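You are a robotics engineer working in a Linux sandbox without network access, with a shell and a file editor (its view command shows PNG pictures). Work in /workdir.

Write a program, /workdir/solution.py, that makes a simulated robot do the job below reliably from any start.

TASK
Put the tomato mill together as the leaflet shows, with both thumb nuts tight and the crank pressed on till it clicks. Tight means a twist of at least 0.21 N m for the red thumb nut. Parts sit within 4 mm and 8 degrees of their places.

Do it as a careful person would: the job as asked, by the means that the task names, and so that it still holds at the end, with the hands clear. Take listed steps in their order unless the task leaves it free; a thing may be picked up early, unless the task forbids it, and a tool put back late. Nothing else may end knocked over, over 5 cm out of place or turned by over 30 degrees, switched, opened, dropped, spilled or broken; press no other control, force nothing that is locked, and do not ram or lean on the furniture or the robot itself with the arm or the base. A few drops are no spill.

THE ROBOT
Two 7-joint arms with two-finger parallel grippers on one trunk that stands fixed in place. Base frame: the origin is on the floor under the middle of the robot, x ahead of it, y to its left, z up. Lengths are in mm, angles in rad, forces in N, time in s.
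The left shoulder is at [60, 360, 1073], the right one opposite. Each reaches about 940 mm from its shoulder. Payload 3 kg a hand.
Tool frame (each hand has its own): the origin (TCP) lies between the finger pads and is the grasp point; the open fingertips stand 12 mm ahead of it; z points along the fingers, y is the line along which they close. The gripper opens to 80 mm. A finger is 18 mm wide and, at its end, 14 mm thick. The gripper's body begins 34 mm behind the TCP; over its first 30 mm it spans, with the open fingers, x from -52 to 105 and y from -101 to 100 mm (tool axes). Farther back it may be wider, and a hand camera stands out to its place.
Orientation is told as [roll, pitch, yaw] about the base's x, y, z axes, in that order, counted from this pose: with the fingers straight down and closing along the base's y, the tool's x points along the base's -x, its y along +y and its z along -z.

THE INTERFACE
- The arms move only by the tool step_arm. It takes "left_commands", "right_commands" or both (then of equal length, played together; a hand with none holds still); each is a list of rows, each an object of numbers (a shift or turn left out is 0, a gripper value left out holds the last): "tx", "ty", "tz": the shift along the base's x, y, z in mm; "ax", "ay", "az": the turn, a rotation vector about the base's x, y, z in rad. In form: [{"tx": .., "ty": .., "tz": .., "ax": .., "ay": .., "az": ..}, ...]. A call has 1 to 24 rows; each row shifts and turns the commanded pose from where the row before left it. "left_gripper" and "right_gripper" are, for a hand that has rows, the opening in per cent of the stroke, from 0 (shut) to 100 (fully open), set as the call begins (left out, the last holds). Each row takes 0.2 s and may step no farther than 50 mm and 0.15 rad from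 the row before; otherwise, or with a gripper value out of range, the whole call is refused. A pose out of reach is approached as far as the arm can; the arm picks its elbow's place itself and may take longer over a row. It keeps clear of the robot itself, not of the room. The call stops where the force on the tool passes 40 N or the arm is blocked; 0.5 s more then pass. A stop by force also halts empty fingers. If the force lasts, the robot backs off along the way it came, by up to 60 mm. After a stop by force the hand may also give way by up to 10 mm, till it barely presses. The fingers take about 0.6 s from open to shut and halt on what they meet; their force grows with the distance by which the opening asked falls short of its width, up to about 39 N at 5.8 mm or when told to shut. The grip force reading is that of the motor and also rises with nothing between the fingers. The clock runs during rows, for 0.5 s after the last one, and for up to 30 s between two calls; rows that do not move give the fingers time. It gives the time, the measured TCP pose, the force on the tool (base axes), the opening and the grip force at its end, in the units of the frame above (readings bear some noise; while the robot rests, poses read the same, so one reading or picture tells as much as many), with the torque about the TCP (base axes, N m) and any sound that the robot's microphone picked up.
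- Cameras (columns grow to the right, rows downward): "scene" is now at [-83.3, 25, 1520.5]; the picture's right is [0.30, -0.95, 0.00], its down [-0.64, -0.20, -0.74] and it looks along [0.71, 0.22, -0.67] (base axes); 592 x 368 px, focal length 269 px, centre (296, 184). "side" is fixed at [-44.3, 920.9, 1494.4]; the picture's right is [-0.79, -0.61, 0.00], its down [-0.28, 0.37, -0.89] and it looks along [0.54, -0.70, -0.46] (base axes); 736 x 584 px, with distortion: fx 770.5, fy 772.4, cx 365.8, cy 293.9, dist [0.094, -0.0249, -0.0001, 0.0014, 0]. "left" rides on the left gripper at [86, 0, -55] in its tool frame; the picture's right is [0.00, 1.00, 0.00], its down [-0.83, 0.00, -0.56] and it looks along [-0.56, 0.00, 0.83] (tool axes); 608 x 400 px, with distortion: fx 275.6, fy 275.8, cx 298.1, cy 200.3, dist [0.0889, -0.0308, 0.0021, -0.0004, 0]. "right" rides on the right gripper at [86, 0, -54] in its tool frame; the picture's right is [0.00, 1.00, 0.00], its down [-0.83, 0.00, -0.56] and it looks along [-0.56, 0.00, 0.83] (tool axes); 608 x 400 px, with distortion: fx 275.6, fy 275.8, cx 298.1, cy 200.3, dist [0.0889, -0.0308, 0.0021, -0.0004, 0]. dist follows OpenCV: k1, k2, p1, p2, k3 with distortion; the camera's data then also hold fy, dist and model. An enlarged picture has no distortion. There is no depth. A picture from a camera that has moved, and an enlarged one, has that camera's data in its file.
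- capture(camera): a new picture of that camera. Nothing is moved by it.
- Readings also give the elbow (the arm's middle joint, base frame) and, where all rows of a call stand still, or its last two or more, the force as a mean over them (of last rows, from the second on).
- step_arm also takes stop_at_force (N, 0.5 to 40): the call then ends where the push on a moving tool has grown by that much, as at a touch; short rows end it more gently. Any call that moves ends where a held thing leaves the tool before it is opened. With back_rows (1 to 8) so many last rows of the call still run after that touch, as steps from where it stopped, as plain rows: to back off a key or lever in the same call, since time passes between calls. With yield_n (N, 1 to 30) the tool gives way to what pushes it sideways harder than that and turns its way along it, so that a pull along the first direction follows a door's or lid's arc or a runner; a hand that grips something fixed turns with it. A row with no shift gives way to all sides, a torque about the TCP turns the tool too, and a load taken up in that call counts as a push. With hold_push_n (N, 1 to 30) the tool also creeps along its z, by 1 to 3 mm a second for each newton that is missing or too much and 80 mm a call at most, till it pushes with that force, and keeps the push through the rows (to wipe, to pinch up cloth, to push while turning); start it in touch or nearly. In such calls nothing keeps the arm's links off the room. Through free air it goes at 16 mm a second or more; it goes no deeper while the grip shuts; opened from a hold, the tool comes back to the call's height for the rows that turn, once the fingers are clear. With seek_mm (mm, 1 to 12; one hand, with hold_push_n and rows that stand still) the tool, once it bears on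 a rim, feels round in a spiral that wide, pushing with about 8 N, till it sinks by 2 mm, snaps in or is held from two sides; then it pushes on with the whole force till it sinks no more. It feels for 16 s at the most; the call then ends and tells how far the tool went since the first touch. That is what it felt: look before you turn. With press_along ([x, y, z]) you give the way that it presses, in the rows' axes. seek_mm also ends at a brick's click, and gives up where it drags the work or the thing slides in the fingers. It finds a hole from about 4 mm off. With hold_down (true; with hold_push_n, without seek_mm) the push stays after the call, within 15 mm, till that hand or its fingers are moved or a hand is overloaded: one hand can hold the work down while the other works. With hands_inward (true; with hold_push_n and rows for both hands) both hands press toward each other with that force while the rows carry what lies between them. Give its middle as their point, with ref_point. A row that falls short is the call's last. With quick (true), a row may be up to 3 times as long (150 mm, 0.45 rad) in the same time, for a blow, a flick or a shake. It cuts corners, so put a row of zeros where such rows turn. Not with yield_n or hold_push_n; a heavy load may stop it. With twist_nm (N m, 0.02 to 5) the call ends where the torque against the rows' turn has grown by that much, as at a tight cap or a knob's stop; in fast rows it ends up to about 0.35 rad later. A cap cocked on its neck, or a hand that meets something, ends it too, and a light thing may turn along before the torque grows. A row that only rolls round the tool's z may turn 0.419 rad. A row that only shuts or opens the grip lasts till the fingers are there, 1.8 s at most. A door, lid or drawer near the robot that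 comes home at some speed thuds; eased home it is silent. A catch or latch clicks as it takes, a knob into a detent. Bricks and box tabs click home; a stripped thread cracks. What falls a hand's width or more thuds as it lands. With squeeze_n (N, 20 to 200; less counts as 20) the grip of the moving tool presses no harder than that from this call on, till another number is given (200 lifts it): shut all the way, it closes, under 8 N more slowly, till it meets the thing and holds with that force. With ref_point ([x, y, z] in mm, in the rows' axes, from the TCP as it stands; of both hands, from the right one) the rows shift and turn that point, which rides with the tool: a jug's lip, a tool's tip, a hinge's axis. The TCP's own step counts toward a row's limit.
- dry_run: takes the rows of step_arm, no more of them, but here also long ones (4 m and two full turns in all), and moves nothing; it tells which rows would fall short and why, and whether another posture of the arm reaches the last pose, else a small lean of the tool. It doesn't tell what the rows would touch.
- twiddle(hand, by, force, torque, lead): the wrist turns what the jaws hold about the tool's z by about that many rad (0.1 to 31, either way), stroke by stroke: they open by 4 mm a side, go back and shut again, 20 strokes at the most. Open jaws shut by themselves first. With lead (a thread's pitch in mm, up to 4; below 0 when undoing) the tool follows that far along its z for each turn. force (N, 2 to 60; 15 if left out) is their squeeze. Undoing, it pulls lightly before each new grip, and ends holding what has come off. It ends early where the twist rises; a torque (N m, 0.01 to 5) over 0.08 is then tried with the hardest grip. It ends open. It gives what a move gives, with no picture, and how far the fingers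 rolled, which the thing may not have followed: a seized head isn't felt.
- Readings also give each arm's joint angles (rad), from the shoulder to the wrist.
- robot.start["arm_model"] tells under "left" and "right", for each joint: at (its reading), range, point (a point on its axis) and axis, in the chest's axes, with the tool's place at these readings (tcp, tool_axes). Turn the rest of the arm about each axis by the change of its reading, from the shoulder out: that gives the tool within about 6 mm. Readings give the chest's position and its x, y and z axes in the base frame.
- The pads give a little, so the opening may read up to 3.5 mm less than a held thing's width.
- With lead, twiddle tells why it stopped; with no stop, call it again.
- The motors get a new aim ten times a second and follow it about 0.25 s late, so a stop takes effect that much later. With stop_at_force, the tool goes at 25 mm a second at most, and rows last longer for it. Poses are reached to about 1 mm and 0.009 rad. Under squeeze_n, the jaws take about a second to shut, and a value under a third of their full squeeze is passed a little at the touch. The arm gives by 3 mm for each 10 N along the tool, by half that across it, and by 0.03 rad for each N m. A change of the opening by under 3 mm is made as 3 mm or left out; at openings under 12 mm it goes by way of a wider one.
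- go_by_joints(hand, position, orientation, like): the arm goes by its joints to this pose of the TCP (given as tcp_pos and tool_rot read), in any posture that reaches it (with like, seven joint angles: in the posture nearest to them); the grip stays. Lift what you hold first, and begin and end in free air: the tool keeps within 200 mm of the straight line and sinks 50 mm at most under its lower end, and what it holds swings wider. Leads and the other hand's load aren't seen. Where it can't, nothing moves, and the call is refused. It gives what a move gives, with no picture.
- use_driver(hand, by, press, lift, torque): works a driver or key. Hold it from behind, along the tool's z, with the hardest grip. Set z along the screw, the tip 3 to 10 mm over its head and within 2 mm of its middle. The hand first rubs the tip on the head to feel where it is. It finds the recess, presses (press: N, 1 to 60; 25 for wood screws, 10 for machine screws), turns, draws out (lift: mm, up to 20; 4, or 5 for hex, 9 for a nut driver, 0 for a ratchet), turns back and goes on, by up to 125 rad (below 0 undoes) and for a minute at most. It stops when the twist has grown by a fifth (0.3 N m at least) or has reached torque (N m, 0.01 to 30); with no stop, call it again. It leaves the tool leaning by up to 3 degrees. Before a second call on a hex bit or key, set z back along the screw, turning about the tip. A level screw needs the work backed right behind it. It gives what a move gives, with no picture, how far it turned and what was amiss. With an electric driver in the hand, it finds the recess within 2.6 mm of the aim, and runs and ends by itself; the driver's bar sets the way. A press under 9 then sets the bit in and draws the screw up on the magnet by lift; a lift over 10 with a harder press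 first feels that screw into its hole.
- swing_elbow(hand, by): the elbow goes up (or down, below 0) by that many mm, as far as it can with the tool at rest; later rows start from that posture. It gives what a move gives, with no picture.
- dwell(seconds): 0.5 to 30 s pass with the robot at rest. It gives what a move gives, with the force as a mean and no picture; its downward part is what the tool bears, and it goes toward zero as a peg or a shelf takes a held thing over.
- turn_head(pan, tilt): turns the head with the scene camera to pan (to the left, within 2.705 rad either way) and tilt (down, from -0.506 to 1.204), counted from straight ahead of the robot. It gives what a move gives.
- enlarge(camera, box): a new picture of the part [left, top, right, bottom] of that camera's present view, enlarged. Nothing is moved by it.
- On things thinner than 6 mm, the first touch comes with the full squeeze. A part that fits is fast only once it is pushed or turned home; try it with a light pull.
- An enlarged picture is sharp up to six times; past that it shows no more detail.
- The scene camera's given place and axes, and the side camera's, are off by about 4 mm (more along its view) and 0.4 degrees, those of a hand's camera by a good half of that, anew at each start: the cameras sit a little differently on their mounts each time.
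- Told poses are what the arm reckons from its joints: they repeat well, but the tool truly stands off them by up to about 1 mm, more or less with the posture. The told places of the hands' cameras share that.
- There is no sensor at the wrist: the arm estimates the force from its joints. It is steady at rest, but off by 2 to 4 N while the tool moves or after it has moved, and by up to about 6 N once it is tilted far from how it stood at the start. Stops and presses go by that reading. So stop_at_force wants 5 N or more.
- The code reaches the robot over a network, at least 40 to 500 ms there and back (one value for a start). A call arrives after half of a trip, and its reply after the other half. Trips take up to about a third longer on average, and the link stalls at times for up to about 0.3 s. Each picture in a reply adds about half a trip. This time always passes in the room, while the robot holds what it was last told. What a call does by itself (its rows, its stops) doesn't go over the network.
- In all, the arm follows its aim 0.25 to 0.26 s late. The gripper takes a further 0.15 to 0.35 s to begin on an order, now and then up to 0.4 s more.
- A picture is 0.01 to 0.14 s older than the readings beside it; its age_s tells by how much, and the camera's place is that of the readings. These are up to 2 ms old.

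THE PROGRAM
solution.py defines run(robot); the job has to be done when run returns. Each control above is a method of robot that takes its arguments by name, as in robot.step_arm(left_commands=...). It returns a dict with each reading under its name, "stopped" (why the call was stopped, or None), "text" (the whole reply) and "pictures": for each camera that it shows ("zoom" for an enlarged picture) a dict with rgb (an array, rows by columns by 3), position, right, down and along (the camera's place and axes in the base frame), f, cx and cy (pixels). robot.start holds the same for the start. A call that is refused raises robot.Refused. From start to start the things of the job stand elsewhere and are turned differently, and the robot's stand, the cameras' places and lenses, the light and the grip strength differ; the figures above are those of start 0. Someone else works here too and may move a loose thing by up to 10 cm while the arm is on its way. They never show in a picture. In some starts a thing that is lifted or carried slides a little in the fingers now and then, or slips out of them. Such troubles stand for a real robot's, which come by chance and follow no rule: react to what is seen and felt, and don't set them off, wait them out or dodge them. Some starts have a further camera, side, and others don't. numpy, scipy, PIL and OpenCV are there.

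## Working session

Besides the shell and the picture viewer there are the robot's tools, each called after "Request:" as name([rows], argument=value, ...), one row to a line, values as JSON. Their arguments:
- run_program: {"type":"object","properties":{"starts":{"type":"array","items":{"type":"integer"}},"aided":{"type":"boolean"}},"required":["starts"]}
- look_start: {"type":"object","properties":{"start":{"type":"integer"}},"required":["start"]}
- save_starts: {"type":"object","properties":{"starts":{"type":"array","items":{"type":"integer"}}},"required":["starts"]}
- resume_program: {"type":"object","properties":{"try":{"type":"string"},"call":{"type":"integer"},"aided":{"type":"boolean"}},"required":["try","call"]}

Start 0 reads:
time: 0.0
left_tcp_pos: [656.3, 216.2, 1112.4]
left_tool_rot: [0.0, 0.0, 0.0]
left_force: [0.0, 0.0, 0.0]
left_wrist_torque: [0.0, 0.0, 0.0]
left_finger_gap: 79.9
left_finger_force: 0.1
left_joint angles: [0.171, 0.175, 0.072, 1.737, -0.012, 1.23, 0.246]
left_elbow: [193.1, 331.0, 1369.8]
right_tcp_pos: [450.1, -305.5, 1105.5]
right_tool_rot: [0.0, 0.0, 0.0]
right_force: [0.0, 0.0, 0.0]
right_wrist_torque: [0.0, 0.0, 0.0]
right_finger_gap: 79.9
right_finger_force: 0.0
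right_joint angles: [0.045, -0.503, 0.084, 2.48, 0.044, 1.162, 0.101]
right_elbow: [-20.0, -357.0, 1390.0]
chest position: [-0.0, -0.1, 1072.9]
chest axes: [[1.0, 0.0004, 0.0], [-0.0004, 1.0, 0.0], [0.0, 0.0, 1.0]]
head pan, tilt: [0.302, 0.733]
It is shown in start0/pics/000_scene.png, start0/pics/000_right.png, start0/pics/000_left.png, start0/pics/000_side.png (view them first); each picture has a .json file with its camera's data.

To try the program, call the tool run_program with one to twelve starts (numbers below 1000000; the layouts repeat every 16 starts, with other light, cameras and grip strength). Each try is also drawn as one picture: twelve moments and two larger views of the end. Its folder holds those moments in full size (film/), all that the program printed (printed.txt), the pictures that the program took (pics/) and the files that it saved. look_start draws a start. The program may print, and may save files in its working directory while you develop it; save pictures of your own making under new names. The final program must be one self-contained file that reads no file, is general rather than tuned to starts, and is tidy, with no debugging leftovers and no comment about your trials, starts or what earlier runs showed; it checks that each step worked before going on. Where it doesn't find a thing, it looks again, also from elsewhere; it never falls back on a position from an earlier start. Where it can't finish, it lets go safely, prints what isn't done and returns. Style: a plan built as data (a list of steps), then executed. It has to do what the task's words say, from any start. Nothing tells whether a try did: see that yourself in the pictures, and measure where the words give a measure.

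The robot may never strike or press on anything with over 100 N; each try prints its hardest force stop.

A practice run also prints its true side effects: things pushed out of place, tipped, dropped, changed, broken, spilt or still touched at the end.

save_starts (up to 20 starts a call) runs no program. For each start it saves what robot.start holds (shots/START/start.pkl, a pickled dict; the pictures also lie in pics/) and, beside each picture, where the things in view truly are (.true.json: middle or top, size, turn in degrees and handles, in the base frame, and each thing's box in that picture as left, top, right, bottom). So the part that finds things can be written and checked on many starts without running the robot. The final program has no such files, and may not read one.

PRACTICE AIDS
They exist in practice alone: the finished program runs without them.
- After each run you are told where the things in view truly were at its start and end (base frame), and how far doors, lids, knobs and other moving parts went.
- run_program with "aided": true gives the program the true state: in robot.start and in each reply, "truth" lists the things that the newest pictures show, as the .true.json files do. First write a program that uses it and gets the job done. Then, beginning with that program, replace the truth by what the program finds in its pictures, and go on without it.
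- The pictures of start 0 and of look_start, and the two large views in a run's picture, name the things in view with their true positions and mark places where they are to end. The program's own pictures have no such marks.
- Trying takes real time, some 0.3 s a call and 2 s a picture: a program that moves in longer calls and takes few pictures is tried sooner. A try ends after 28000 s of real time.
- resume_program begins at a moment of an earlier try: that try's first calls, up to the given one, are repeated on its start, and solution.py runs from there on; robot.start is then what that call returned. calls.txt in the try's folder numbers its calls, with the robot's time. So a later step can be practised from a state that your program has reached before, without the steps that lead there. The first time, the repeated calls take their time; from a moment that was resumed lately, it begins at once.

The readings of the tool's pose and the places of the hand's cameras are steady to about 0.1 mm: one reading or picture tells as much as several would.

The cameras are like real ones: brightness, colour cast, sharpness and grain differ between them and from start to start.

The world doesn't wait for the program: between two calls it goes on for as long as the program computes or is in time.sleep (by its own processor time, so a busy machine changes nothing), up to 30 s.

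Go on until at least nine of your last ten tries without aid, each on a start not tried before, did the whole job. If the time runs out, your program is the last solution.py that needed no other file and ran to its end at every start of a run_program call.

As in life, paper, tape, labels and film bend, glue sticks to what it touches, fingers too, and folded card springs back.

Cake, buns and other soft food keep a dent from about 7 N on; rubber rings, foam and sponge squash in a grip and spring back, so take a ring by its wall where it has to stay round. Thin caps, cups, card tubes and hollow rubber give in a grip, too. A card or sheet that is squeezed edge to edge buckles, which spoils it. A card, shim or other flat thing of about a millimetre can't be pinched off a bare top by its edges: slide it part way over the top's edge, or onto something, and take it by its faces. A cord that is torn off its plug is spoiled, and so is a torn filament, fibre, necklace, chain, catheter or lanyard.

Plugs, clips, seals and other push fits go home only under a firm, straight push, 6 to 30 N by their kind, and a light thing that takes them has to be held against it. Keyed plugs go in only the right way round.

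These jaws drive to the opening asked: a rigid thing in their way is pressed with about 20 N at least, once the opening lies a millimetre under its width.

```bash
cd /workdir; ls -laR . | head -50; cat start0/pics/*.json; nproc; free -g; python3 -c "import cv2, numpy, scipy; print(cv2.__version__, numpy.__version__, scipy.__version__)"
```

```text
.:
total 16
drwxr-xr-x  4 agent agent 4096 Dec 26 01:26 .
drwxr-xr-x 22 root  root  4096 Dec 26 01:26 ..
drwxr-xr-x  2 agent agent 4096 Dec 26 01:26 pics
drwxr-xr-x  3 agent agent 4096 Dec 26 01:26 start0

./pics:
total 8
drwxr-xr-x 2 agent agent 4096 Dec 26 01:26 .
drwxr-xr-x 4 agent agent 4096 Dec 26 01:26 ..

./start0:
total 12
drwxr-xr-x 3 agent agent 4096 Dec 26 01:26 .
drwxr-xr-x 4 agent agent 4096 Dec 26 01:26 ..
drwxr-xr-x 2 agent agent 4096 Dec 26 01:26 pics

./start0/pics:
total 1536
drwxr-xr-x 2 agent agent   4096 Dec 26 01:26 .
drwxr-xr-x 3 agent agent   4096 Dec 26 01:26 ..
-rw-r--r-- 1 agent agent    271 Jan  1  1970 000_left.json
-rw-r--r-- 1 agent agent 296553 Jan  1  1970 000_left.png
-rw-r--r-- 1 agent agent    274 Jan  1  1970 000_right.json
-rw-r--r-- 1 agent agent 267204 Jan  1  1970 000_right.png
-rw-r--r-- 1 agent agent    193 Jan  1  1970 000_scene.json
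-rw-r--r-- 1 agent agent 366054 Jan  1  1970 000_scene.png
-rw-r--r-- 1 agent agent    275 Jan  1  1970 000_side.json
-rw-r--r-- 1 agent agent 609846 Jan  1  1970 000_side.png
{"position": [569.9, 215.9, 1167.7], "right": [-0.0006, 1.0, -0.0014], "down": [0.8271, 0.0012, 0.562], "along": [0.562, -0.0008, -0.8272], "f": 275.6, "cx": 298.1, "cy": 200.3, "fy": 275.8, "dist": [0.0889, -0.0308, 0.0021, -0.0004, 0], "model": "radial", "age_s": 0.04}{"position": [365.0, -305.5, 1159.2], "right": [0.0004, 1.0, -0.0015], "down": [0.8273, 0.0004, 0.5618], "along": [0.5618, -0.0015, -0.8273], "f": 275.6, "cx": 298.1, "cy": 200.3, "fy": 275.8, "dist": [0.0889, -0.0308, 0.0021, -0.0004, 0], "model": "radial", "age_s": 0.037}{"position": [-83.3, 25.0, 1520.5], "right": [0.2974, -0.9547, 0.0], "down": [-0.6391, -0.1991, -0.743], "along": [0.7093, 0.221, -0.6693], "f": 269.4, "cx": 296.0, "cy": 184.0, "age_s": 0.022}{"position": [-44.3, 920.9, 1494.4], "right": [-0.7904, -0.6126, 0.0], "down": [-0.2834, 0.3657, -0.8865], "along": [0.5431, -0.7007, -0.4626], "f": 770.5, "cx": 365.8, "cy": 293.9, "fy": 772.4, "dist": [0.094, -0.0249, -0.0001, 0.0014, 0], "model": "radial", "age_s": 0.031}2
               total        used        free      shared  buff/cache   available
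Mem:               3           0           3           0           0           3
Swap:              0           0           0
4.12.0 2.3.5 1.16.1
```

View /workdir/start0/pics/000_scene.png

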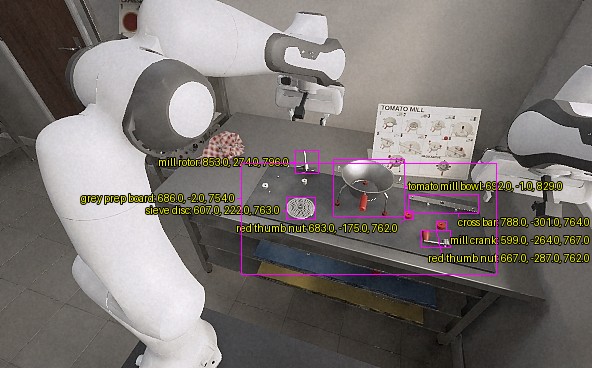

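View /workdir/start0/pics/000_right.png

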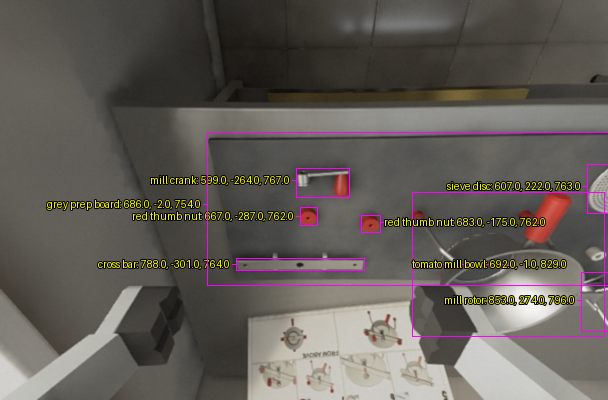

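View /workdir/start0/pics/000_left.png

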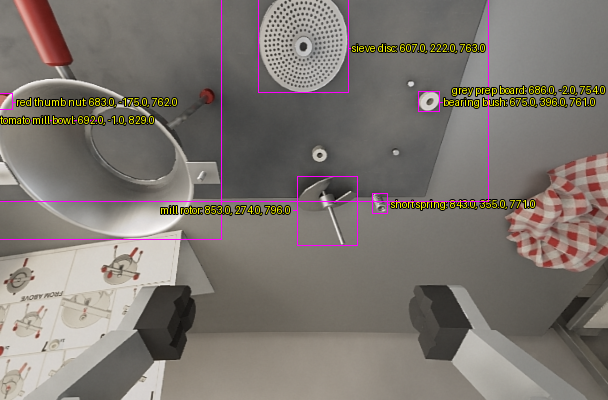

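View /workdir/start0/pics/000_side.png

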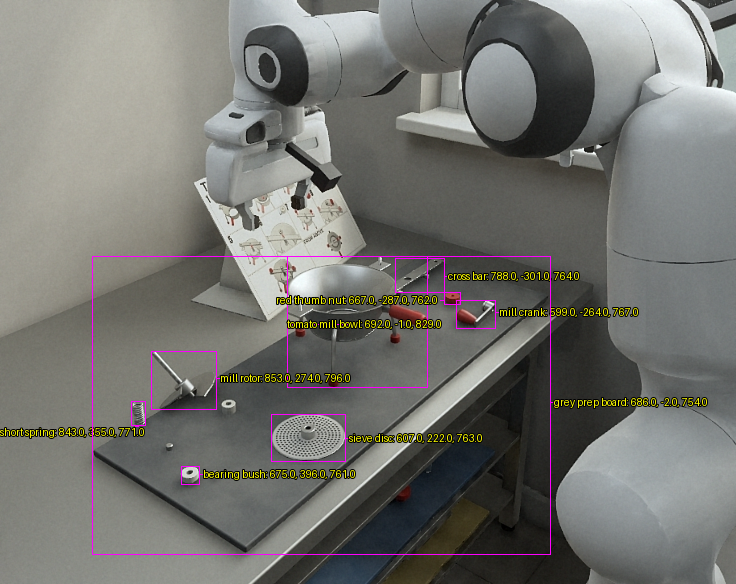

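Request:
save_starts(starts=[0,1,2,3,4,5,6,7,8,9,10,11,12,13,14,15])

```text
shots/0: start.pkl, pics/000_scene.true.json, pics/000_right.true.json, pics/000_left.true.json, pics/000_side.true.json
shots/1: start.pkl, pics/000_scene.true.json, pics/000_right.true.json, pics/000_left.true.json, pics/000_side.true.json
shots/2: start.pkl, pics/000_scene.true.json, pics/000_right.true.json, pics/000_left.true.json, pics/000_side.true.json
shots/3: start.pkl, pics/000_scene.true.json, pics/000_right.true.json, pics/000_left.true.json, pics/000_side.true.json
shots/4: start.pkl, pics/000_scene.true.json, pics/000_right.true.json, pics/000_left.true.json, pics/000_side.true.json
shots/5: start.pkl, pics/000_scene.true.json, pics/000_right.true.json, pics/000_left.true.json, pics/000_side.true.json
shots/6: start.pkl, pics/000_scene.true.json, pics/000_right.true.json, pics/000_left.true.json, pics/000_side.true.json
shots/7: start.pkl, pics/000_scene.true.json, pics/000_right.true.json, pics/000_left.true.json, pics/000_side.true.json
shots/8: start.pkl, pics/000_scene.true.json, pics/000_right.true.json, pics/000_left.true.json, pics/000_side.true.json
shots/9: start.pkl, pics/000_scene.true.json, pics/000_right.true.json, pics/000_left.true.json, pics/000_side.true.json
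shots/10: start.pkl, pics/000_scene.true.json, pics/000_right.true.json, pics/000_left.true.json, pics/000_side.true.json
shots/11: start.pkl, pics/000_scene.true.json, pics/000_right.true.json, pics/000_left.true.json, pics/000_side.true.json
shots/12: start.pkl, pics/000_scene.true.json, pics/000_right.true.json, pics/000_left.true.json, pics/000_side.true.json
shots/13: start.pkl, pics/000_scene.true.json, pics/000_right.true.json, pics/000_left.true.json, pics/000_side.true.json
shots/14: start.pkl, pics/000_scene.true.json, pics/000_right.true.json, pics/000_left.true.json, pics/000_side.true.json
shots/15: start.pkl, pics/000_scene.true.json, pics/000_right.true.json, pics/000_left.true.json, pics/000_side.true.json
```

```bash
cd /workdir; ls shots/0/pics; for f in shots/0/pics/*.true.json; do echo $f; cat $f; echo; done; python3 -c "
import pickle
s=pickle.load(open('shots/0/start.pkl','rb'))
for k,v in s.items():
    if k=='pictures':
        for c,p in v.items(): print(c,{a:(b if a!='rgb' else b.shape) for a,b in p.items()})
    else: print(k,':',v)
"
```

```text
000_left.json
000_left.png
000_left.true.json
000_right.json
000_right.png
000_right.true.json
000_scene.json
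000_scene.png
000_scene.true.json
000_side.json
000_side.png
000_side.true.json
shots/0/pics/000_left.true.json
{"time_s": 0.0, "things": [{"name": "tomato mill bowl", "centre": [692.0, -1.0, 829.0], "size": [252.0, 284.0, 151.0], "yaw": -90.0, "tilt": 0, "foot_top_z": [754.0, 905.0], "box": [-19, -5, 221, 239]}, {"name": "sieve disc", "centre": [607.0, 222.0, 763.0], "size": [113.0, 113.0, 18.0], "yaw": 97.0, "tilt": 0, "foot_top_z": [754.0, 772.0], "box": [258, -1, 348, 92]}, {"name": "mill rotor", "centre": [853.0, 274.0, 796.0], "size": [101.0, 101.0, 99.0], "yaw": 167.0, "tilt": 37, "foot_top_z": [714.0, 877.0], "box": [297, 176, 357, 245]}, {"name": "short spring", "centre": [843.0, 355.0, 771.0], "size": [17.0, 17.0, 34.0], "yaw": -109.0, "tilt": 0, "foot_top_z": [754.0, 788.0], "box": [372, 193, 387, 213]}, {"name": "cross bar", "centre": [788.0, -301.0, 764.0], "size": [252.0, 26.0, 5.0], "yaw": -90.0, "tilt": 0, "foot_top_z": [762.0, 767.0]}, {"name": "bearing bush", "centre": [675.0, 396.0, 761.0], "size": [24.0, 24.0, 15.0], "yaw": -55.0, "tilt": 0, "foot_top_z": [754.0, 769.0], "box": [418, 91, 439, 111]}, {"name": "red thumb nut", "centre": [667.0, -287.0, 762.0], "size": [30.0, 30.0, 17.0], "yaw": -138.0, "tilt": 0, "foot_top_z": [754.0, 771.0]}, {"name": "red thumb nut", "centre": [683.0, -175.0, 762.0], "size": [30.0, 30.0, 17.0], "yaw": -3.0, "tilt": 0, "foot_top_z": [754.0, 771.0], "box": [-6, 93, 12, 109]}, {"name": "mill crank", "centre": [599.0, -264.0, 767.0], "size": [86.0, 25.0, 45.0], "yaw": 93.0, "tilt": 82, "foot_top_z": [749.0, 784.0]}, {"name": "grey prep board", "centre": [686.0, -2.0, 754.0], "size": [880.0, 320.0, 28.0], "yaw": -90.0, "tilt": 0, "foot_top_z": [740.0, 768.0], "box": [-19, -5, 488, 201]}]}
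shots/0/pics/000_right.true.json
{"time_s": 0.0, "things": [{"name": "tomato mill bowl", "centre": [692.0, -1.0, 829.0], "size": [252.0, 284.0, 151.0], "yaw": -90.0, "tilt": 0, "foot_top_z": [754.0, 905.0], "box": [412, 192, 604, 336]}, {"name": "sieve disc", "centre": [607.0, 222.0, 763.0], "size": [113.0, 113.0, 18.0], "yaw": 97.0, "tilt": 0, "foot_top_z": [754.0, 772.0], "box": [587, 164, 615, 213]}, {"name": "mill rotor", "centre": [853.0, 274.0, 796.0], "size": [101.0, 101.0, 99.0], "yaw": 167.0, "tilt": 37, "foot_top_z": [714.0, 877.0], "box": [581, 272, 616, 331]}, {"name": "short spring", "centre": [843.0, 355.0, 771.0], "size": [17.0, 17.0, 34.0], "yaw": -109.0, "tilt": 0, "foot_top_z": [754.0, 788.0]}, {"name": "cross bar", "centre": [788.0, -301.0, 764.0], "size": [252.0, 26.0, 5.0], "yaw": -90.0, "tilt": 0, "foot_top_z": [762.0, 767.0], "box": [236, 258, 364, 270]}, {"name": "bearing bush", "centre": [675.0, 396.0, 761.0], "size": [24.0, 24.0, 15.0], "yaw": -55.0, "tilt": 0, "foot_top_z": [754.0, 769.0]}, {"name": "red thumb nut", "centre": [667.0, -287.0, 762.0], "size": [30.0, 30.0, 17.0], "yaw": -138.0, "tilt": 0, "foot_top_z": [754.0, 771.0], "box": [300, 207, 317, 225]}, {"name": "red thumb nut", "centre": [683.0, -175.0, 762.0], "size": [30.0, 30.0, 17.0], "yaw": -3.0, "tilt": 0, "foot_top_z": [754.0, 771.0], "box": [361, 215, 380, 232]}, {"name": "mill crank", "centre": [599.0, -264.0, 767.0], "size": [86.0, 25.0, 45.0], "yaw": 93.0, "tilt": 82, "foot_top_z": [749.0, 784.0], "box": [296, 168, 349, 197]}, {"name": "grey prep board", "centre": [686.0, -2.0, 754.0], "size": [880.0, 320.0, 28.0], "yaw": -90.0, "tilt": 0, "foot_top_z": [740.0, 768.0], "box": [207, 132, 615, 285]}]}
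shots/0/pics/000_scene.true.json
{"time_s": 0.0, "things": [{"name": "tomato mill bowl", "centre": [692.0, -1.0, 829.0], "size": [252.0, 284.0, 151.0], "yaw": -90.0, "tilt": 0, "foot_top_z": [754.0, 905.0], "box": [333, 159, 404, 216]}, {"name": "sieve disc", "centre": [607.0, 222.0, 763.0], "size": [113.0, 113.0, 18.0], "yaw": 97.0, "tilt": 0, "foot_top_z": [754.0, 772.0], "box": [286, 197, 315, 219]}, {"name": "mill rotor", "centre": [853.0, 274.0, 796.0], "size": [101.0, 101.0, 99.0], "yaw": 167.0, "tilt": 37, "foot_top_z": [714.0, 877.0], "box": [295, 150, 318, 173]}, {"name": "short spring", "centre": [843.0, 355.0, 771.0], "size": [17.0, 17.0, 34.0], "yaw": -109.0, "tilt": 0, "foot_top_z": [754.0, 788.0]}, {"name": "cross bar", "centre": [788.0, -301.0, 764.0], "size": [252.0, 26.0, 5.0], "yaw": -90.0, "tilt": 0, "foot_top_z": [762.0, 767.0], "box": [408, 194, 478, 213]}, {"name": "bearing bush", "centre": [675.0, 396.0, 761.0], "size": [24.0, 24.0, 15.0], "yaw": -55.0, "tilt": 0, "foot_top_z": [754.0, 769.0]}, {"name": "red thumb nut", "centre": [667.0, -287.0, 762.0], "size": [30.0, 30.0, 17.0], "yaw": -138.0, "tilt": 0, "foot_top_z": [754.0, 771.0], "box": [436, 221, 446, 230]}, {"name": "red thumb nut", "centre": [683.0, -175.0, 762.0], "size": [30.0, 30.0, 17.0], "yaw": -3.0, "tilt": 0, "foot_top_z": [754.0, 771.0], "box": [404, 211, 413, 219]}, {"name": "mill crank", "centre": [599.0, -264.0, 767.0], "size": [86.0, 25.0, 45.0], "yaw": 93.0, "tilt": 82, "foot_top_z": [749.0, 784.0], "box": [421, 230, 450, 247]}, {"name": "grey prep board", "centre": [686.0, -2.0, 754.0], "size": [880.0, 320.0, 28.0], "yaw": -90.0, "tilt": 0, "foot_top_z": [740.0, 768.0], "box": [241, 163, 496, 274]}]}
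shots/0/pics/000_side.true.json
{"time_s": 0.0, "things": [{"name": "tomato mill bowl", "centre": [692.0, -1.0, 829.0], "size": [252.0, 284.0, 151.0], "yaw": -90.0, "tilt": 0, "foot_top_z": [754.0, 905.0], "box": [287, 256, 427, 387]}, {"name": "sieve disc", "centre": [607.0, 222.0, 763.0], "size": [113.0, 113.0, 18.0], "yaw": 97.0, "tilt": 0, "foot_top_z": [754.0, 772.0], "box": [271, 414, 345, 461]}, {"name": "mill rotor", "centre": [853.0, 274.0, 796.0], "size": [101.0, 101.0, 99.0], "yaw": 167.0, "tilt": 37, "foot_top_z": [714.0, 877.0], "box": [151, 351, 216, 409]}, {"name": "short spring", "centre": [843.0, 355.0, 771.0], "size": [17.0, 17.0, 34.0], "yaw": -109.0, "tilt": 0, "foot_top_z": [754.0, 788.0], "box": [131, 401, 145, 425]}, {"name": "cross bar", "centre": [788.0, -301.0, 764.0], "size": [252.0, 26.0, 5.0], "yaw": -90.0, "tilt": 0, "foot_top_z": [762.0, 767.0], "box": [395, 258, 444, 292]}, {"name": "bearing bush", "centre": [675.0, 396.0, 761.0], "size": [24.0, 24.0, 15.0], "yaw": -55.0, "tilt": 0, "foot_top_z": [754.0, 769.0], "box": [181, 466, 199, 484]}, {"name": "red thumb nut", "centre": [667.0, -287.0, 762.0], "size": [30.0, 30.0, 17.0], "yaw": -138.0, "tilt": 0, "foot_top_z": [754.0, 771.0], "box": [444, 292, 460, 304]}, {"name": "red thumb nut", "centre": [683.0, -175.0, 762.0], "size": [30.0, 30.0, 17.0], "yaw": -3.0, "tilt": 0, "foot_top_z": [754.0, 771.0]}, {"name": "mill crank", "centre": [599.0, -264.0, 767.0], "size": [86.0, 25.0, 45.0], "yaw": 93.0, "tilt": 82, "foot_top_z": [749.0, 784.0], "box": [456, 300, 495, 328]}, {"name": "grey prep board", "centre": [686.0, -2.0, 754.0], "size": [880.0, 320.0, 28.0], "yaw": -90.0, "tilt": 0, "foot_top_z": [740.0, 768.0], "box": [92, 256, 550, 554]}]}
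stopped : None
text : time: 0.0
left_tcp_pos: [656.3, 216.2, 1112.4]
left_tool_rot: [0.0, 0.0, 0.0]
left_force: [0.0, 0.0, 0.0]
left_wrist_torque: [0.0, 0.0, 0.0]
left_finger_gap: 79.9
left_finger_force: 0.1
left_joint angles: [0.171, 0.175, 0.072, 1.737, -0.012, 1.23, 0.246]
left_elbow: [193.1, 331.0, 1369.8]
right_tcp_pos: [450.1, -305.5, 1105.5]
right_tool_rot: [0.0, 0.0, 0.0]
right_force: [0.0, 0.0, 0.0]
right_wrist_torque: [0.0, 0.0, 0.0]
right_finger_gap: 79.9
right_finger_force: 0.0
right_joint angles: [0.045, -0.503, 0.084, 2.48, 0.044, 1.162, 0.101]
right_elbow: [-20.0, -357.0, 1390.0]
chest position: [-0.0, -0.1, 1072.9]
chest axes: [[1.0, 0.0004, 0.0], [-0.0004, 1.0, 0.0], [0.0, 0.0, 1.0]]
head pan, tilt: [0.302, 0.733]
time : 0.0
left_tcp_pos : [656.3, 216.2, 1112.4]
left_tool_rot : [0.0, 0.0, 0.0]
left_force : [0.0, 0.0, 0.0]
left_wrist_torque : [0.0, 0.0, 0.0]
left_finger_gap : 79.9
left_finger_force : 0.1
left_joint angles : [0.171, 0.175, 0.072, 1.737, -0.012, 1.23, 0.246]
left_elbow : [193.1, 331.0, 1369.8]
right_tcp_pos : [450.1, -305.5, 1105.5]
right_tool_rot : [0.0, 0.0, 0.0]
right_force : [0.0, 0.0, 0.0]
right_wrist_torque : [0.0, 0.0, 0.0]
right_finger_gap : 79.9
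right_finger_force : 0.0
right_joint angles : [0.045, -0.503, 0.084, 2.48, 0.044, 1.162, 0.101]
right_elbow : [-20.0, -357.0, 1390.0]
chest position : [-0.0, -0.1, 1072.9]
chest axes : [[1.0, 0.0004, 0.0], [-0.0004, 1.0, 0.0], [0.0, 0.0, 1.0]]
head pan, tilt : [0.302, 0.733]
scene {'position': array([ -83.3,   25. , 1520.5]), 'right': array([ 0.2974, -0.9547,  0.    ]), 'down': array([-0.6391, -0.1991, -0.743 ]), 'along': array([ 0.7093,  0.221 , -0.6693]), 'f': 269.4, 'cx': 296.0, 'cy': 184.0, 'age_s': 0.022, 'rgb': (368, 592, 3)}
right {'position': array([ 365. , -305.5, 1159.2]), 'right': array([ 4.0e-04,  1.0e+00, -1.5e-03]), 'down': array([8.273e-01, 4.000e-04, 5.618e-01]), 'along': array([ 0.5618, -0.0015, -0.8273]), 'f': 275.6, 'cx': 298.1, 'cy': 200.3, 'fy': 275.8, 'dist': array([ 0.0889, -0.0308,  0.0021, -0.0004,  0.    ]), 'model': 'radial', 'age_s': 0.037, 'rgb': (400, 608, 3)}
left {'position': array([ 569.9,  215.9, 1167.7]), 'right': array([-6.0e-04,  1.0e+00, -1.4e-03]), 'down': array([0.8271, 0.0012, 0.562 ]), 'along': array([ 5.620e-01, -8.000e-04, -8.272e-01]), 'f': 275.6, 'cx': 298.1, 'cy': 200.3, 'fy': 275.8, 'dist': array([ 0.0889, -0.0308,  0.0021, -0.0004,  0.    ]), 'model': 'radial', 'age_s': 0.04, 'rgb': (400, 608, 3)}
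side {'position': array([ -44.3,  920.9, 1494.4]), 'right': array([-0.7904, -0.6126,  0.    ]), 'down': array([-0.2834,  0.3657, -0.8865]), 'along': array([ 0.5431, -0.7007, -0.4626]), 'f': 770.5, 'cx': 365.8, 'cy': 293.9, 'fy': 772.4, 'dist': array([ 0.094 , -0.0249, -0.0001,  0.0014,  0.    ]), 'model': 'radial', 'age_s': 0.031, 'rgb': (584, 736, 3)}
arm_model : {'left': {'at': [0.17017, 0.17418, 0.07191, 1.73748, -0.01309, 1.23046, 0.24574], 'range': [[-2.86234, 2.86234], [-1.72788, 1.72788], [-2.86234, 2.86234], [0.10472, 3.03687], [-2.86234, 2.86234], [-0.57596, 3.12414], [-3.64774, 2.07694]], 'point': [[60.0, 360.0, 0.0], [60.0, 360.0, 0.0], [114.0, 350.7, 311.2], [192.9, 331.1, 296.9], [571.0, 237.5, 246.5], [571.0, 237.5, 246.5], [656.3, 216.1, 139.5]], 'axis': [[0.0, 0.0, -1.0], [0.1694, 0.9855, 0.0], [-0.1709, 0.0294, -0.9849], [0.2387, 0.971, -0.0125], [-0.9144, 0.2291, 0.3339], [0.243, 0.97, -0.0002], [0.0, 0.0002, 1.0]], 'slides': [False, False, False, False, False, False, False], 'tcp': [656.3, 216.1, 39.5], 'tool_axes': [[-1.0, -0.0004, 0.0], [-0.0004, 1.0, -0.0002], [0.0, -0.0002, -1.0]]}, 'right': {'at': [0.04468, -0.50213, 0.0836, 2.48081, 0.04381, 1.16204, 0.10088], 'range': [[-2.86234, 2.86234], [-1.72788, 1.72788], [-2.86234, 2.86234], [0.10472, 3.03687], [-2.86234, 2.86234], [-0.57596, 3.12414], [-3.64774, 2.07694]], 'point': [[60.0, -360.0, 0.0], [60.0, -360.0, 0.0], [-91.9, -366.8, 277.0], [-20.2, -356.7, 316.6], [362.6, -314.4, 239.5], [362.6, -314.4, 239.5], [450.1, -305.6, 132.5]], 'axis': [[0.0, 0.0, 1.0], [-0.0446, 0.999, 0.0], [-0.4808, -0.0215, 0.8766], [-0.1176, 0.9922, -0.0402], [0.9129, 0.0921, -0.3977], [-0.1004, 0.995, 0.0], [-0.0003, 0.0, -1.0]], 'slides': [False, False, False, False, False, False, False], 'tcp': [450.1, -305.6, 32.5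], 'tool_axes': [[-1.0, 0.0003, 0.0003], [0.0003, 1.0, 0.0], [-0.0003, 0.0, -1.0]]}}
```

```bash
cd /workdir; cat > truth.py <<'E'
import json,glob,pickle,sys
for s in range(16):
    th={}
    for f in sorted(glob.glob(f'shots/{s}/pics/*.true.json')):
        for t in json.load(open(f))['things']:
            th[(t['name'],tuple(t['centre']))]=t
    st=pickle.load(open(f'shots/{s}/start.pkl','rb'))
    print('== start',s,'L',st['left_tcp_pos'],'R',st['right_tcp_pos'],st['head pan, tilt'],st['chest position'],list(st['pictures']))
    for k in sorted(th):
        t=th[k]; print('  ',t['name'].ljust(20),t['centre'],t['size'],t['yaw'],t['tilt'],t['foot_top_z'],{a:b for a,b in t.items() if a not in('name','centre','size','yaw','tilt','foot_top_z','box')} or '')
E
python3 truth.py
python3 -c "
from PIL import Image
W=Image.new('RGB',(592*3,368*3))
for k in range(2):
  W=Image.new('RGB',(592*3,368*3))
  for i in range(8):
    W.paste(Image.open(f'shots/{k*8+i}/pics/000_scene.png'),(592*(i%3),368*(i//3)))
  W.save(f'/tmp/scenes{k}.png')
"
```

```text
== start 0 L [656.3, 216.2, 1112.4] R [450.1, -305.5, 1105.5] [0.302, 0.733] [-0.0, -0.1, 1072.9] ['scene', 'right', 'left', 'side']
   bearing bush         [675.0, 396.0, 761.0] [24.0, 24.0, 15.0] -55.0 0 [754.0, 769.0] 
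   cross bar            [788.0, -301.0, 764.0] [252.0, 26.0, 5.0] -90.0 0 [762.0, 767.0] 
   grey prep board      [686.0, -2.0, 754.0] [880.0, 320.0, 28.0] -90.0 0 [740.0, 768.0] 
   mill crank           [599.0, -264.0, 767.0] [86.0, 25.0, 45.0] 93.0 82 [749.0, 784.0] 
   mill rotor           [853.0, 274.0, 796.0] [101.0, 101.0, 99.0] 167.0 37 [714.0, 877.0] 
   red thumb nut        [667.0, -287.0, 762.0] [30.0, 30.0, 17.0] -138.0 0 [754.0, 771.0] 
   red thumb nut        [683.0, -175.0, 762.0] [30.0, 30.0, 17.0] -3.0 0 [754.0, 771.0] 
   short spring         [843.0, 355.0, 771.0] [17.0, 17.0, 34.0] -109.0 0 [754.0, 788.0] 
   sieve disc           [607.0, 222.0, 763.0] [113.0, 113.0, 18.0] 97.0 0 [754.0, 772.0] 
   tomato mill bowl     [692.0, -1.0, 829.0] [252.0, 284.0, 151.0] -90.0 0 [754.0, 905.0] 
== start 1 L [593.1, 192.3, 1081.7] R [565.5, -285.6, 1098.1] [-0.014, 0.77] [0.0, -0.0, 1073.1] ['scene', 'right', 'left', 'side']
   bearing bush         [530.0, 366.0, 761.0] [24.0, 24.0, 15.0] -70.0 0 [754.0, 769.0] 
   cross bar            [745.0, -320.0, 764.0] [252.0, 26.0, 5.0] -90.0 0 [762.0, 767.0] 
   grey prep board      [645.0, -20.0, 754.0] [880.0, 320.0, 28.0] -90.0 0 [740.0, 768.0] 
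   mill crank           [502.0, -325.0, 767.0] [86.0, 25.0, 45.0] -102.0 82 [749.0, 784.0] 
   mill rotor           [749.0, 393.0, 800.0] [101.0, 101.0, 99.0] 99.0 25 [732.0, 867.0] 
   red thumb nut        [575.0, -188.0, 762.0] [30.0, 30.0, 17.0] -3.0 0 [754.0, 771.0] 
   red thumb nut        [697.0, -324.0, 762.0] [30.0, 30.0, 17.0] -105.0 0 [754.0, 771.0] 
   short spring         [777.0, 149.0, 771.0] [17.0, 17.0, 34.0] 3.0 0 [754.0, 788.0] 
   sieve disc           [634.0, 233.0, 763.0] [113.0, 113.0, 18.0] 113.0 0 [754.0, 772.0] 
   tomato mill bowl     [651.0, -20.0, 829.0] [252.0, 284.0, 151.0] -90.0 0 [754.0, 905.0] 
== start 2 L [586.9, 121.4, 1084.5] R [533.4, -370.1, 1146.9] [0.082, 0.859] [0.0, -0.1, 1073.0] ['scene', 'right', 'left', 'side']
   bearing bush         [722.0, 350.0, 761.0] [24.0, 24.0, 15.0] 75.0 0 [754.0, 769.0] 
   cross bar            [695.0, -320.0, 764.0] [252.0, 26.0, 5.0] -90.0 0 [762.0, 767.0] 
   grey prep board      [595.0, -20.0, 754.0] [880.0, 320.0, 28.0] -90.0 0 [740.0, 768.0] 
   mill crank           [428.0, -265.0, 759.0] [86.0, 25.0, 45.0] -165.0 97 [736.0, 782.0] 
   mill rotor           [770.0, 260.0, 790.0] [101.0, 101.0, 99.0] 2.0 10 [731.0, 849.0] 
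   red thumb nut        [547.0, -296.0, 762.0] [30.0, 30.0, 17.0] -177.0 0 [754.0, 771.0] 
   red thumb nut        [564.0, -358.0, 762.0] [30.0, 30.0, 17.0] -158.0 0 [754.0, 771.0] 
   short spring         [642.0, 131.0, 771.0] [17.0, 17.0, 34.0] 5.0 0 [754.0, 788.0] 
   sieve disc           [475.0, 354.0, 763.0] [113.0, 113.0, 18.0] -58.0 0 [754.0, 772.0] 
   tomato mill bowl     [601.0, -20.0, 829.0] [252.0, 284.0, 151.0] -90.0 0 [754.0, 905.0] 
== start 3 L [587.6, 119.7, 1155.9] R [453.9, -271.3, 1103.0] [0.063, 0.857] [-0.2, -0.1, 1073.1] ['scene', 'right', 'left', 'side']
   bearing bush         [650.0, 392.0, 761.0] [24.0, 24.0, 15.0] -4.0 0 [754.0, 769.0] 
   cross bar            [595.0, -270.0, 764.0] [252.0, 26.0, 5.0] -90.0 0 [762.0, 767.0] 
   grey prep board      [495.0, 30.0, 754.0] [880.0, 320.0, 28.0] -90.0 0 [740.0, 768.0] 
   leaflet              [790.0, -213.0, 873.0] [420.0, 193.0, 265.0] -90.0 0 [740.0, 1005.0] 
   mill crank           [532.0, -351.0, 767.0] [86.0, 25.0, 45.0] 109.0 82 [749.0, 784.0] 
   mill rotor           [679.0, 307.0, 793.0] [101.0, 101.0, 99.0] -160.0 27 [722.0, 864.0] 
   red thumb nut        [422.0, -316.0, 762.0] [30.0, 30.0, 17.0] -127.0 0 [754.0, 771.0] 
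   red thumb nut        [541.0, -182.0, 762.0] [30.0, 30.0, 17.0] -54.0 0 [754.0, 771.0] 
   short spring         [399.0, 407.0, 771.0] [17.0, 17.0, 34.0] 75.0 0 [754.0, 788.0] 
   sieve disc           [392.0, 287.0, 763.0] [113.0, 113.0, 18.0] -122.0 0 [754.0, 772.0] 
   tomato mill bowl     [501.0, 30.0, 829.0] [252.0, 284.0, 151.0] -90.0 0 [754.0, 905.0] 
== start 4 L [510.0, 110.1, 1124.1] R [466.7, -251.0, 1125.4] [0.005, 0.794] [-0.1, -0.0, 1073.1] ['scene', 'right', 'left', 'side']
   bearing bush         [822.0, 362.0, 761.0] [24.0, 24.0, 15.0] 48.0 0 [754.0, 769.0] 
   cross bar            [795.0, -270.0, 764.0] [252.0, 26.0, 5.0] -90.0 0 [762.0, 767.0] 
   grey prep board      [695.0, 30.0, 754.0] [880.0, 320.0, 28.0] -90.0 0 [740.0, 768.0] 
   mill crank           [573.0, -290.0, 767.0] [86.0, 25.0, 45.0] -114.0 82 [749.0, 784.0] 
   mill rotor           [815.0, 247.0, 800.0] [101.0, 101.0, 99.0] 5.0 23 [731.0, 870.0] 
   red thumb nut        [518.0, -152.0, 755.0] [30.0, 30.0, 17.0] -90.0 90 [735.0, 775.0] 
   red thumb nut        [578.0, -188.0, 762.0] [30.0, 30.0, 17.0] 80.0 0 [754.0, 771.0] 
   short spring         [789.0, 422.0, 771.0] [17.0, 17.0, 34.0] -143.0 0 [754.0, 788.0] 
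   sieve disc           [545.0, 299.0, 763.0] [113.0, 113.0, 18.0] -160.0 0 [754.0, 772.0] 
   tomato mill bowl     [701.0, 30.0, 829.0] [252.0, 284.0, 151.0] -90.0 0 [754.0, 905.0] 
== start 5 L [524.7, 152.3, 1085.2] R [560.3, -408.2, 1152.2] [0.115, 0.813] [-0.0, -0.1, 1073.2] ['scene', 'right', 'left', 'side']
   bearing bush         [783.0, 405.0, 761.0] [24.0, 24.0, 15.0] 120.0 0 [754.0, 769.0] 
   cross bar            [771.0, -295.0, 764.0] [252.0, 26.0, 5.0] -90.0 0 [762.0, 767.0] 
   grey prep board      [670.0, 5.0, 754.0] [880.0, 320.0, 28.0] -90.0 0 [740.0, 768.0] 
   mill crank           [613.0, -353.0, 767.0] [86.0, 25.0, 45.0] 37.0 82 [749.0, 784.0] 
   mill rotor           [672.0, 412.0, 800.0] [101.0, 101.0, 99.0] 160.0 23 [729.0, 872.0] 
   red thumb nut        [529.0, -321.0, 762.0] [30.0, 30.0, 17.0] -12.0 0 [754.0, 771.0] 
   red thumb nut        [604.0, -281.0, 762.0] [30.0, 30.0, 17.0] -151.0 0 [754.0, 771.0] 
   short spring         [539.0, 376.0, 771.0] [17.0, 17.0, 34.0] -14.0 0 [754.0, 788.0] 
   sieve disc           [595.0, 254.0, 763.0] [113.0, 113.0, 18.0] -90.0 0 [754.0, 772.0] 
   tomato mill bowl     [584.0, -52.0, 824.0] [252.0, 284.0, 151.0] 177.0 5 [733.0, 915.0] 
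== start 6 L [608.0, 190.3, 1182.0] R [596.6, -315.7, 1093.9] [-0.056, 0.848] [-0.2, -0.1, 1072.8] ['scene', 'right', 'left', 'side']
   bearing bush         [489.0, 322.0, 761.0] [24.0, 24.0, 15.0] -22.0 0 [754.0, 769.0] 
   cross bar            [645.0, -320.0, 764.0] [252.0, 26.0, 5.0] -90.0 0 [762.0, 767.0] 
   leaflet              [874.0, -256.0, 873.0] [420.0, 193.0, 265.0] -94.0 0 [740.0, 1005.0] 
   mill crank           [381.0, -267.0, 760.0] [86.0, 25.0, 45.0] -134.0 103 [737.0, 782.0] 
   mill rotor           [700.0, 329.0, 803.0] [101.0, 101.0, 99.0] 42.0 0 [753.0, 853.0] 
   red thumb nut        [387.0, -203.0, 762.0] [30.0, 30.0, 17.0] 10.0 0 [754.0, 771.0] 
   red thumb nut        [535.0, -194.0, 762.0] [30.0, 30.0, 17.0] 167.0 0 [754.0, 771.0] 
   short spring         [696.0, 235.0, 771.0] [17.0, 17.0, 34.0] 7.0 0 [754.0, 788.0] 
   sieve disc           [441.0, 214.0, 763.0] [113.0, 113.0, 18.0] -20.0 0 [754.0, 772.0] 
   tomato mill bowl     [551.0, -20.0, 829.0] [252.0, 284.0, 151.0] -90.0 0 [754.0, 905.0] 
== start 7 L [615.9, 178.4, 1103.4] R [516.0, -390.7, 1149.0] [-0.007, 0.869] [0.1, -0.1, 1073.0] ['scene', 'right', 'left', 'side']
   bearing bush         [615.0, 339.0, 761.0] [24.0, 24.0, 15.0] 162.0 0 [754.0, 769.0] 
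   cross bar            [584.0, -290.0, 764.0] [252.0, 26.0, 5.0] -91.0 0 [762.0, 767.0] 
   grey prep board      [488.0, 11.0, 754.0] [880.0, 320.0, 28.0] -91.0 0 [740.0, 768.0] 
   mill crank           [438.0, -321.0, 767.0] [86.0, 25.0, 45.0] -151.0 82 [749.0, 784.0] 
   mill rotor           [676.0, 237.0, 793.0] [101.0, 101.0, 99.0] 110.0 41 [722.0, 864.0] 
   red thumb nut        [498.0, -153.0, 762.0] [30.0, 30.0, 17.0] -119.0 0 [754.0, 771.0] 
   red thumb nut        [523.0, -239.0, 762.0] [30.0, 30.0, 17.0] -177.0 0 [754.0, 771.0] 
   short spring         [394.0, 357.0, 771.0] [17.0, 17.0, 34.0] 10.0 0 [754.0, 788.0] 
   sieve disc           [372.0, 248.0, 763.0] [113.0, 113.0, 18.0] 25.0 0 [754.0, 772.0] 
   tomato mill bowl     [494.0, 11.0, 829.0] [252.0, 284.0, 151.0] -91.0 0 [754.0, 905.0] 
== start 8 L [498.4, 186.0, 1103.5] R [466.6, -236.6, 1091.3] [0.105, 0.85] [-0.0, 0.1, 1073.0] ['scene', 'right', 'left', 'side']
   bearing bush         [391.0, 378.0, 761.0] [24.0, 24.0, 15.0] 9.0 0 [754.0, 769.0] 
   cross bar            [641.0, -257.0, 764.0] [252.0, 26.0, 5.0] -90.0 0 [762.0, 767.0] 
   grey prep board      [539.0, 42.0, 754.0] [880.0, 320.0, 28.0] -90.0 0 [740.0, 768.0] 
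   mill crank           [430.0, -221.0, 767.0] [86.0, 25.0, 45.0] -55.0 82 [749.0, 784.0] 
   mill rotor           [694.0, 260.0, 798.0] [101.0, 101.0, 99.0] 76.0 31 [728.0, 867.0] 
   red thumb nut        [450.0, -297.0, 762.0] [30.0, 30.0, 17.0] -15.0 0 [754.0, 771.0] 
   red thumb nut        [531.0, -266.0, 762.0] [30.0, 30.0, 17.0] -34.0 0 [754.0, 771.0] 
   short spring         [688.0, 369.0, 771.0] [17.0, 17.0, 34.0] -14.0 0 [754.0, 788.0] 
   sieve disc           [385.0, 275.0, 763.0] [113.0, 113.0, 18.0] -27.0 0 [754.0, 772.0] 
   tomato mill bowl     [545.0, 42.0, 829.0] [252.0, 284.0, 151.0] -90.0 0 [754.0, 905.0] 
== start 9 L [570.2, 166.2, 1140.1] R [489.0, -321.5, 1108.3] [0.129, 0.846] [0.1, 0.0, 1072.9] ['scene', 'right', 'left', 'side']
   bearing bush         [688.0, 286.0, 761.0] [24.0, 24.0, 15.0] -59.0 0 [754.0, 769.0] 
   cross bar            [677.0, -271.0, 764.0] [252.0, 26.0, 5.0] -90.0 0 [762.0, 767.0] 
   grey prep board      [579.0, 30.0, 754.0] [880.0, 320.0, 28.0] -90.0 0 [740.0, 768.0] 
   mill crank           [536.0, -194.0, 767.0] [86.0, 25.0, 45.0] -36.0 82 [749.0, 784.0] 
   mill rotor           [697.0, 414.0, 802.0] [101.0, 101.0, 99.0] -23.0 16 [739.0, 866.0] 
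   red thumb nut        [468.0, -296.0, 762.0] [30.0, 30.0, 17.0] 129.0 0 [754.0, 771.0] 
   red thumb nut        [529.0, -339.0, 762.0] [30.0, 30.0, 17.0] -102.0 0 [754.0, 771.0] 
   short spring         [498.0, 411.0, 771.0] [17.0, 17.0, 34.0] -64.0 0 [754.0, 788.0] 
   sieve disc           [491.0, 307.0, 763.0] [113.0, 113.0, 18.0] -168.0 0 [754.0, 772.0] 
   tomato mill bowl     [525.0, 47.0, 829.0] [252.0, 284.0, 151.0] 175.0 0 [754.0, 905.0] 
== start 10 L [528.4, 124.7, 1107.6] R [470.2, -385.4, 1186.5] [0.03, 0.859] [0.1, 0.1, 1073.1] ['scene', 'right', 'left', 'side']
   bearing bush         [635.0, 133.0, 761.0] [24.0, 24.0, 15.0] -177.0 0 [754.0, 769.0] 
   cross bar            [636.0, -326.0, 764.0] [252.0, 26.0, 5.0] -88.0 0 [762.0, 767.0] 
   grey prep board      [527.0, -29.0, 754.0] [880.0, 320.0, 28.0] -88.0 0 [740.0, 768.0] 
   mill crank           [475.0, -324.0, 767.0] [86.0, 25.0, 45.0] 43.0 82 [749.0, 784.0] 
   mill rotor           [699.0, 269.0, 794.0] [101.0, 101.0, 99.0] -125.0 25 [725.0, 863.0] 
   red thumb nut        [507.0, -204.0, 762.0] [30.0, 30.0, 17.0] -117.0 0 [754.0, 771.0] 
   red thumb nut        [554.0, -405.0, 762.0] [30.0, 30.0, 17.0] -101.0 0 [754.0, 771.0] 
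   short spring         [637.0, 369.0, 771.0] [17.0, 17.0, 34.0] 59.0 0 [754.0, 788.0] 
   sieve disc           [383.0, 347.0, 763.0] [113.0, 113.0, 18.0] -74.0 0 [754.0, 772.0] 
   tomato mill bowl     [533.0, -29.0, 829.0] [252.0, 284.0, 151.0] -88.0 0 [754.0, 905.0] 
== start 11 L [613.4, 173.9, 1092.6] R [457.7, -365.1, 1144.5] [-0.014, 0.88] [-0.1, 0.1, 1073.2] ['scene', 'right', 'left', 'side']
   bearing bush         [538.0, 385.0, 761.0] [24.0, 24.0, 15.0] 175.0 0 [754.0, 769.0] 
   cross bar            [581.0, -333.0, 764.0] [252.0, 26.0, 5.0] -91.0 0 [762.0, 767.0] 
   grey prep board      [486.0, -31.0, 754.0] [880.0, 320.0, 28.0] -91.0 0 [740.0, 768.0] 
   mill crank           [489.0, -404.0, 767.0] [86.0, 25.0, 45.0] 155.0 82 [749.0, 784.0] 
   mill rotor           [690.0, 355.0, 786.0] [101.0, 101.0, 99.0] 85.0 23 [715.0, 858.0] 
   red thumb nut        [456.0, -295.0, 762.0] [30.0, 30.0, 17.0] -14.0 0 [754.0, 771.0] 
   red thumb nut        [464.0, -202.0, 762.0] [30.0, 30.0, 17.0] 63.0 0 [754.0, 771.0] 
   short spring         [369.0, 148.0, 771.0] [17.0, 17.0, 34.0] 122.0 0 [754.0, 788.0] 
   sieve disc           [346.0, 247.0, 763.0] [113.0, 113.0, 18.0] 94.0 0 [754.0, 772.0] 
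   tomato mill bowl     [492.0, -31.0, 829.0] [252.0, 284.0, 151.0] -91.0 0 [754.0, 905.0] 
== start 12 L [589.9, 213.4, 1187.0] R [452.9, -253.7, 1101.9] [0.183, 0.923] [0.1, 0.0, 1073.0] ['scene', 'right', 'left', 'side']
   bearing bush         [587.0, 199.0, 761.0] [24.0, 24.0, 15.0] -36.0 0 [754.0, 769.0] 
   cross bar            [595.0, -270.0, 764.0] [252.0, 26.0, 5.0] -90.0 0 [762.0, 767.0] 
   mill crank           [366.0, -275.0, 767.0] [86.0, 25.0, 45.0] -177.0 82 [749.0, 784.0] 
   mill rotor           [395.0, 275.0, 800.0] [101.0, 101.0, 99.0] -108.0 25 [733.0, 867.0] 
   red thumb nut        [324.0, -82.0, 752.0] [30.0, 30.0, 17.0] -22.0 35 [734.0, 770.0] 
   red thumb nut        [504.0, -334.0, 762.0] [30.0, 30.0, 17.0] 8.0 0 [754.0, 771.0] 
   short spring         [528.0, 432.0, 771.0] [17.0, 17.0, 34.0] 42.0 0 [754.0, 788.0] 
   sieve disc           [394.0, 410.0, 763.0] [113.0, 113.0, 18.0] 13.0 0 [754.0, 772.0] 
   tomato mill bowl     [501.0, 30.0, 829.0] [252.0, 284.0, 151.0] -90.0 0 [754.0, 905.0] 
== start 13 L [614.3, 119.3, 1088.3] R [517.8, -387.4, 1133.7] [-0.056, 0.864] [-0.1, 0.1, 1073.0] ['scene', 'right', 'left', 'side']
   bearing bush         [344.0, 165.0, 747.0] [24.0, 24.0, 15.0] -177.0 180 [740.0, 755.0] 
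   cross bar            [645.0, -320.0, 764.0] [252.0, 26.0, 5.0] -90.0 0 [762.0, 767.0] 
   grey prep board      [545.0, -20.0, 754.0] [880.0, 320.0, 28.0] -90.0 0 [740.0, 768.0] 
   mill crank           [466.0, -370.0, 767.0] [86.0, 25.0, 45.0] -54.0 82 [749.0, 784.0] 
   mill rotor           [710.0, 337.0, 797.0] [101.0, 101.0, 99.0] -162.0 34 [726.0, 868.0] 
   red thumb nut        [387.0, -199.0, 762.0] [30.0, 30.0, 17.0] -171.0 0 [754.0, 771.0] 
   red thumb nut        [573.0, -210.0, 762.0] [30.0, 30.0, 17.0] 135.0 0 [754.0, 771.0] 
   short spring         [584.0, 390.0, 771.0] [17.0, 17.0, 34.0] -141.0 0 [754.0, 788.0] 
   sieve disc           [399.0, 282.0, 763.0] [113.0, 113.0, 18.0] 63.0 0 [754.0, 772.0] 
   tomato mill bowl     [551.0, -20.0, 829.0] [252.0, 284.0, 151.0] -90.0 0 [754.0, 905.0] 
== start 14 L [583.4, 127.7, 1151.9] R [460.4, -326.3, 1117.5] [0.035, 0.792] [0.2, 0.2, 1073.0] ['scene', 'right', 'left', 'side']
   bearing bush         [506.0, 333.0, 761.0] [24.0, 24.0, 15.0] 65.0 0 [754.0, 769.0] 
   cross bar            [738.0, -372.0, 764.0] [252.0, 26.0, 5.0] -89.0 0 [762.0, 767.0] 
   mill crank           [667.0, -322.0, 767.0] [86.0, 25.0, 45.0] 26.0 82 [749.0, 784.0] 
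   mill rotor           [682.0, 314.0, 801.0] [101.0, 101.0, 99.0] -44.0 21 [730.0, 873.0] 
   red thumb nut        [483.0, -249.0, 762.0] [30.0, 30.0, 17.0] 105.0 0 [754.0, 771.0] 
   red thumb nut        [662.0, -406.0, 762.0] [30.0, 30.0, 17.0] 137.0 0 [754.0, 771.0] 
   short spring         [641.0, 83.0, 771.0] [17.0, 17.0, 34.0] -139.0 0 [754.0, 788.0] 
   sieve disc           [547.0, 149.0, 763.0] [113.0, 113.0, 18.0] 3.0 0 [754.0, 772.0] 
   tomato mill bowl     [637.0, -74.0, 829.0] [252.0, 284.0, 151.0] -89.0 0 [754.0, 905.0] 
== start 15 L [554.7, 198.0, 1085.3] R [529.3, -332.1, 1133.3] [-0.012, 0.846] [-0.1, -0.0, 1073.1] ['scene', 'right', 'left', 'side']
   bearing bush         [390.0, 288.0, 747.0] [24.0, 24.0, 15.0] -134.0 180 [740.0, 755.0] 
   cross bar            [695.0, -270.0, 764.0] [252.0, 26.0, 5.0] -90.0 0 [762.0, 767.0] 
   grey prep board      [595.0, 30.0, 754.0] [880.0, 320.0, 28.0] -90.0 0 [740.0, 768.0] 
   mill crank           [505.0, -191.0, 767.0] [86.0, 25.0, 45.0] 41.0 82 [749.0, 784.0] 
   mill rotor           [742.0, 393.0, 800.0] [101.0, 101.0, 99.0] 49.0 25 [732.0, 867.0] 
   red thumb nut        [575.0, -362.0, 762.0] [30.0, 30.0, 17.0] -72.0 0 [754.0, 771.0] 
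   red thumb nut        [577.0, -250.0, 762.0] [30.0, 30.0, 17.0] -18.0 0 [754.0, 771.0] 
   short spring         [489.0, 433.0, 771.0] [17.0, 17.0, 34.0] 30.0 0 [754.0, 788.0] 
   sieve disc           [526.0, 323.0, 763.0] [113.0, 113.0, 18.0] -96.0 0 [754.0, 772.0] 
   tomato mill bowl     [580.0, 10.0, 829.0] [252.0, 284.0, 151.0] 92.0 0 [754.0, 905.0] 
```

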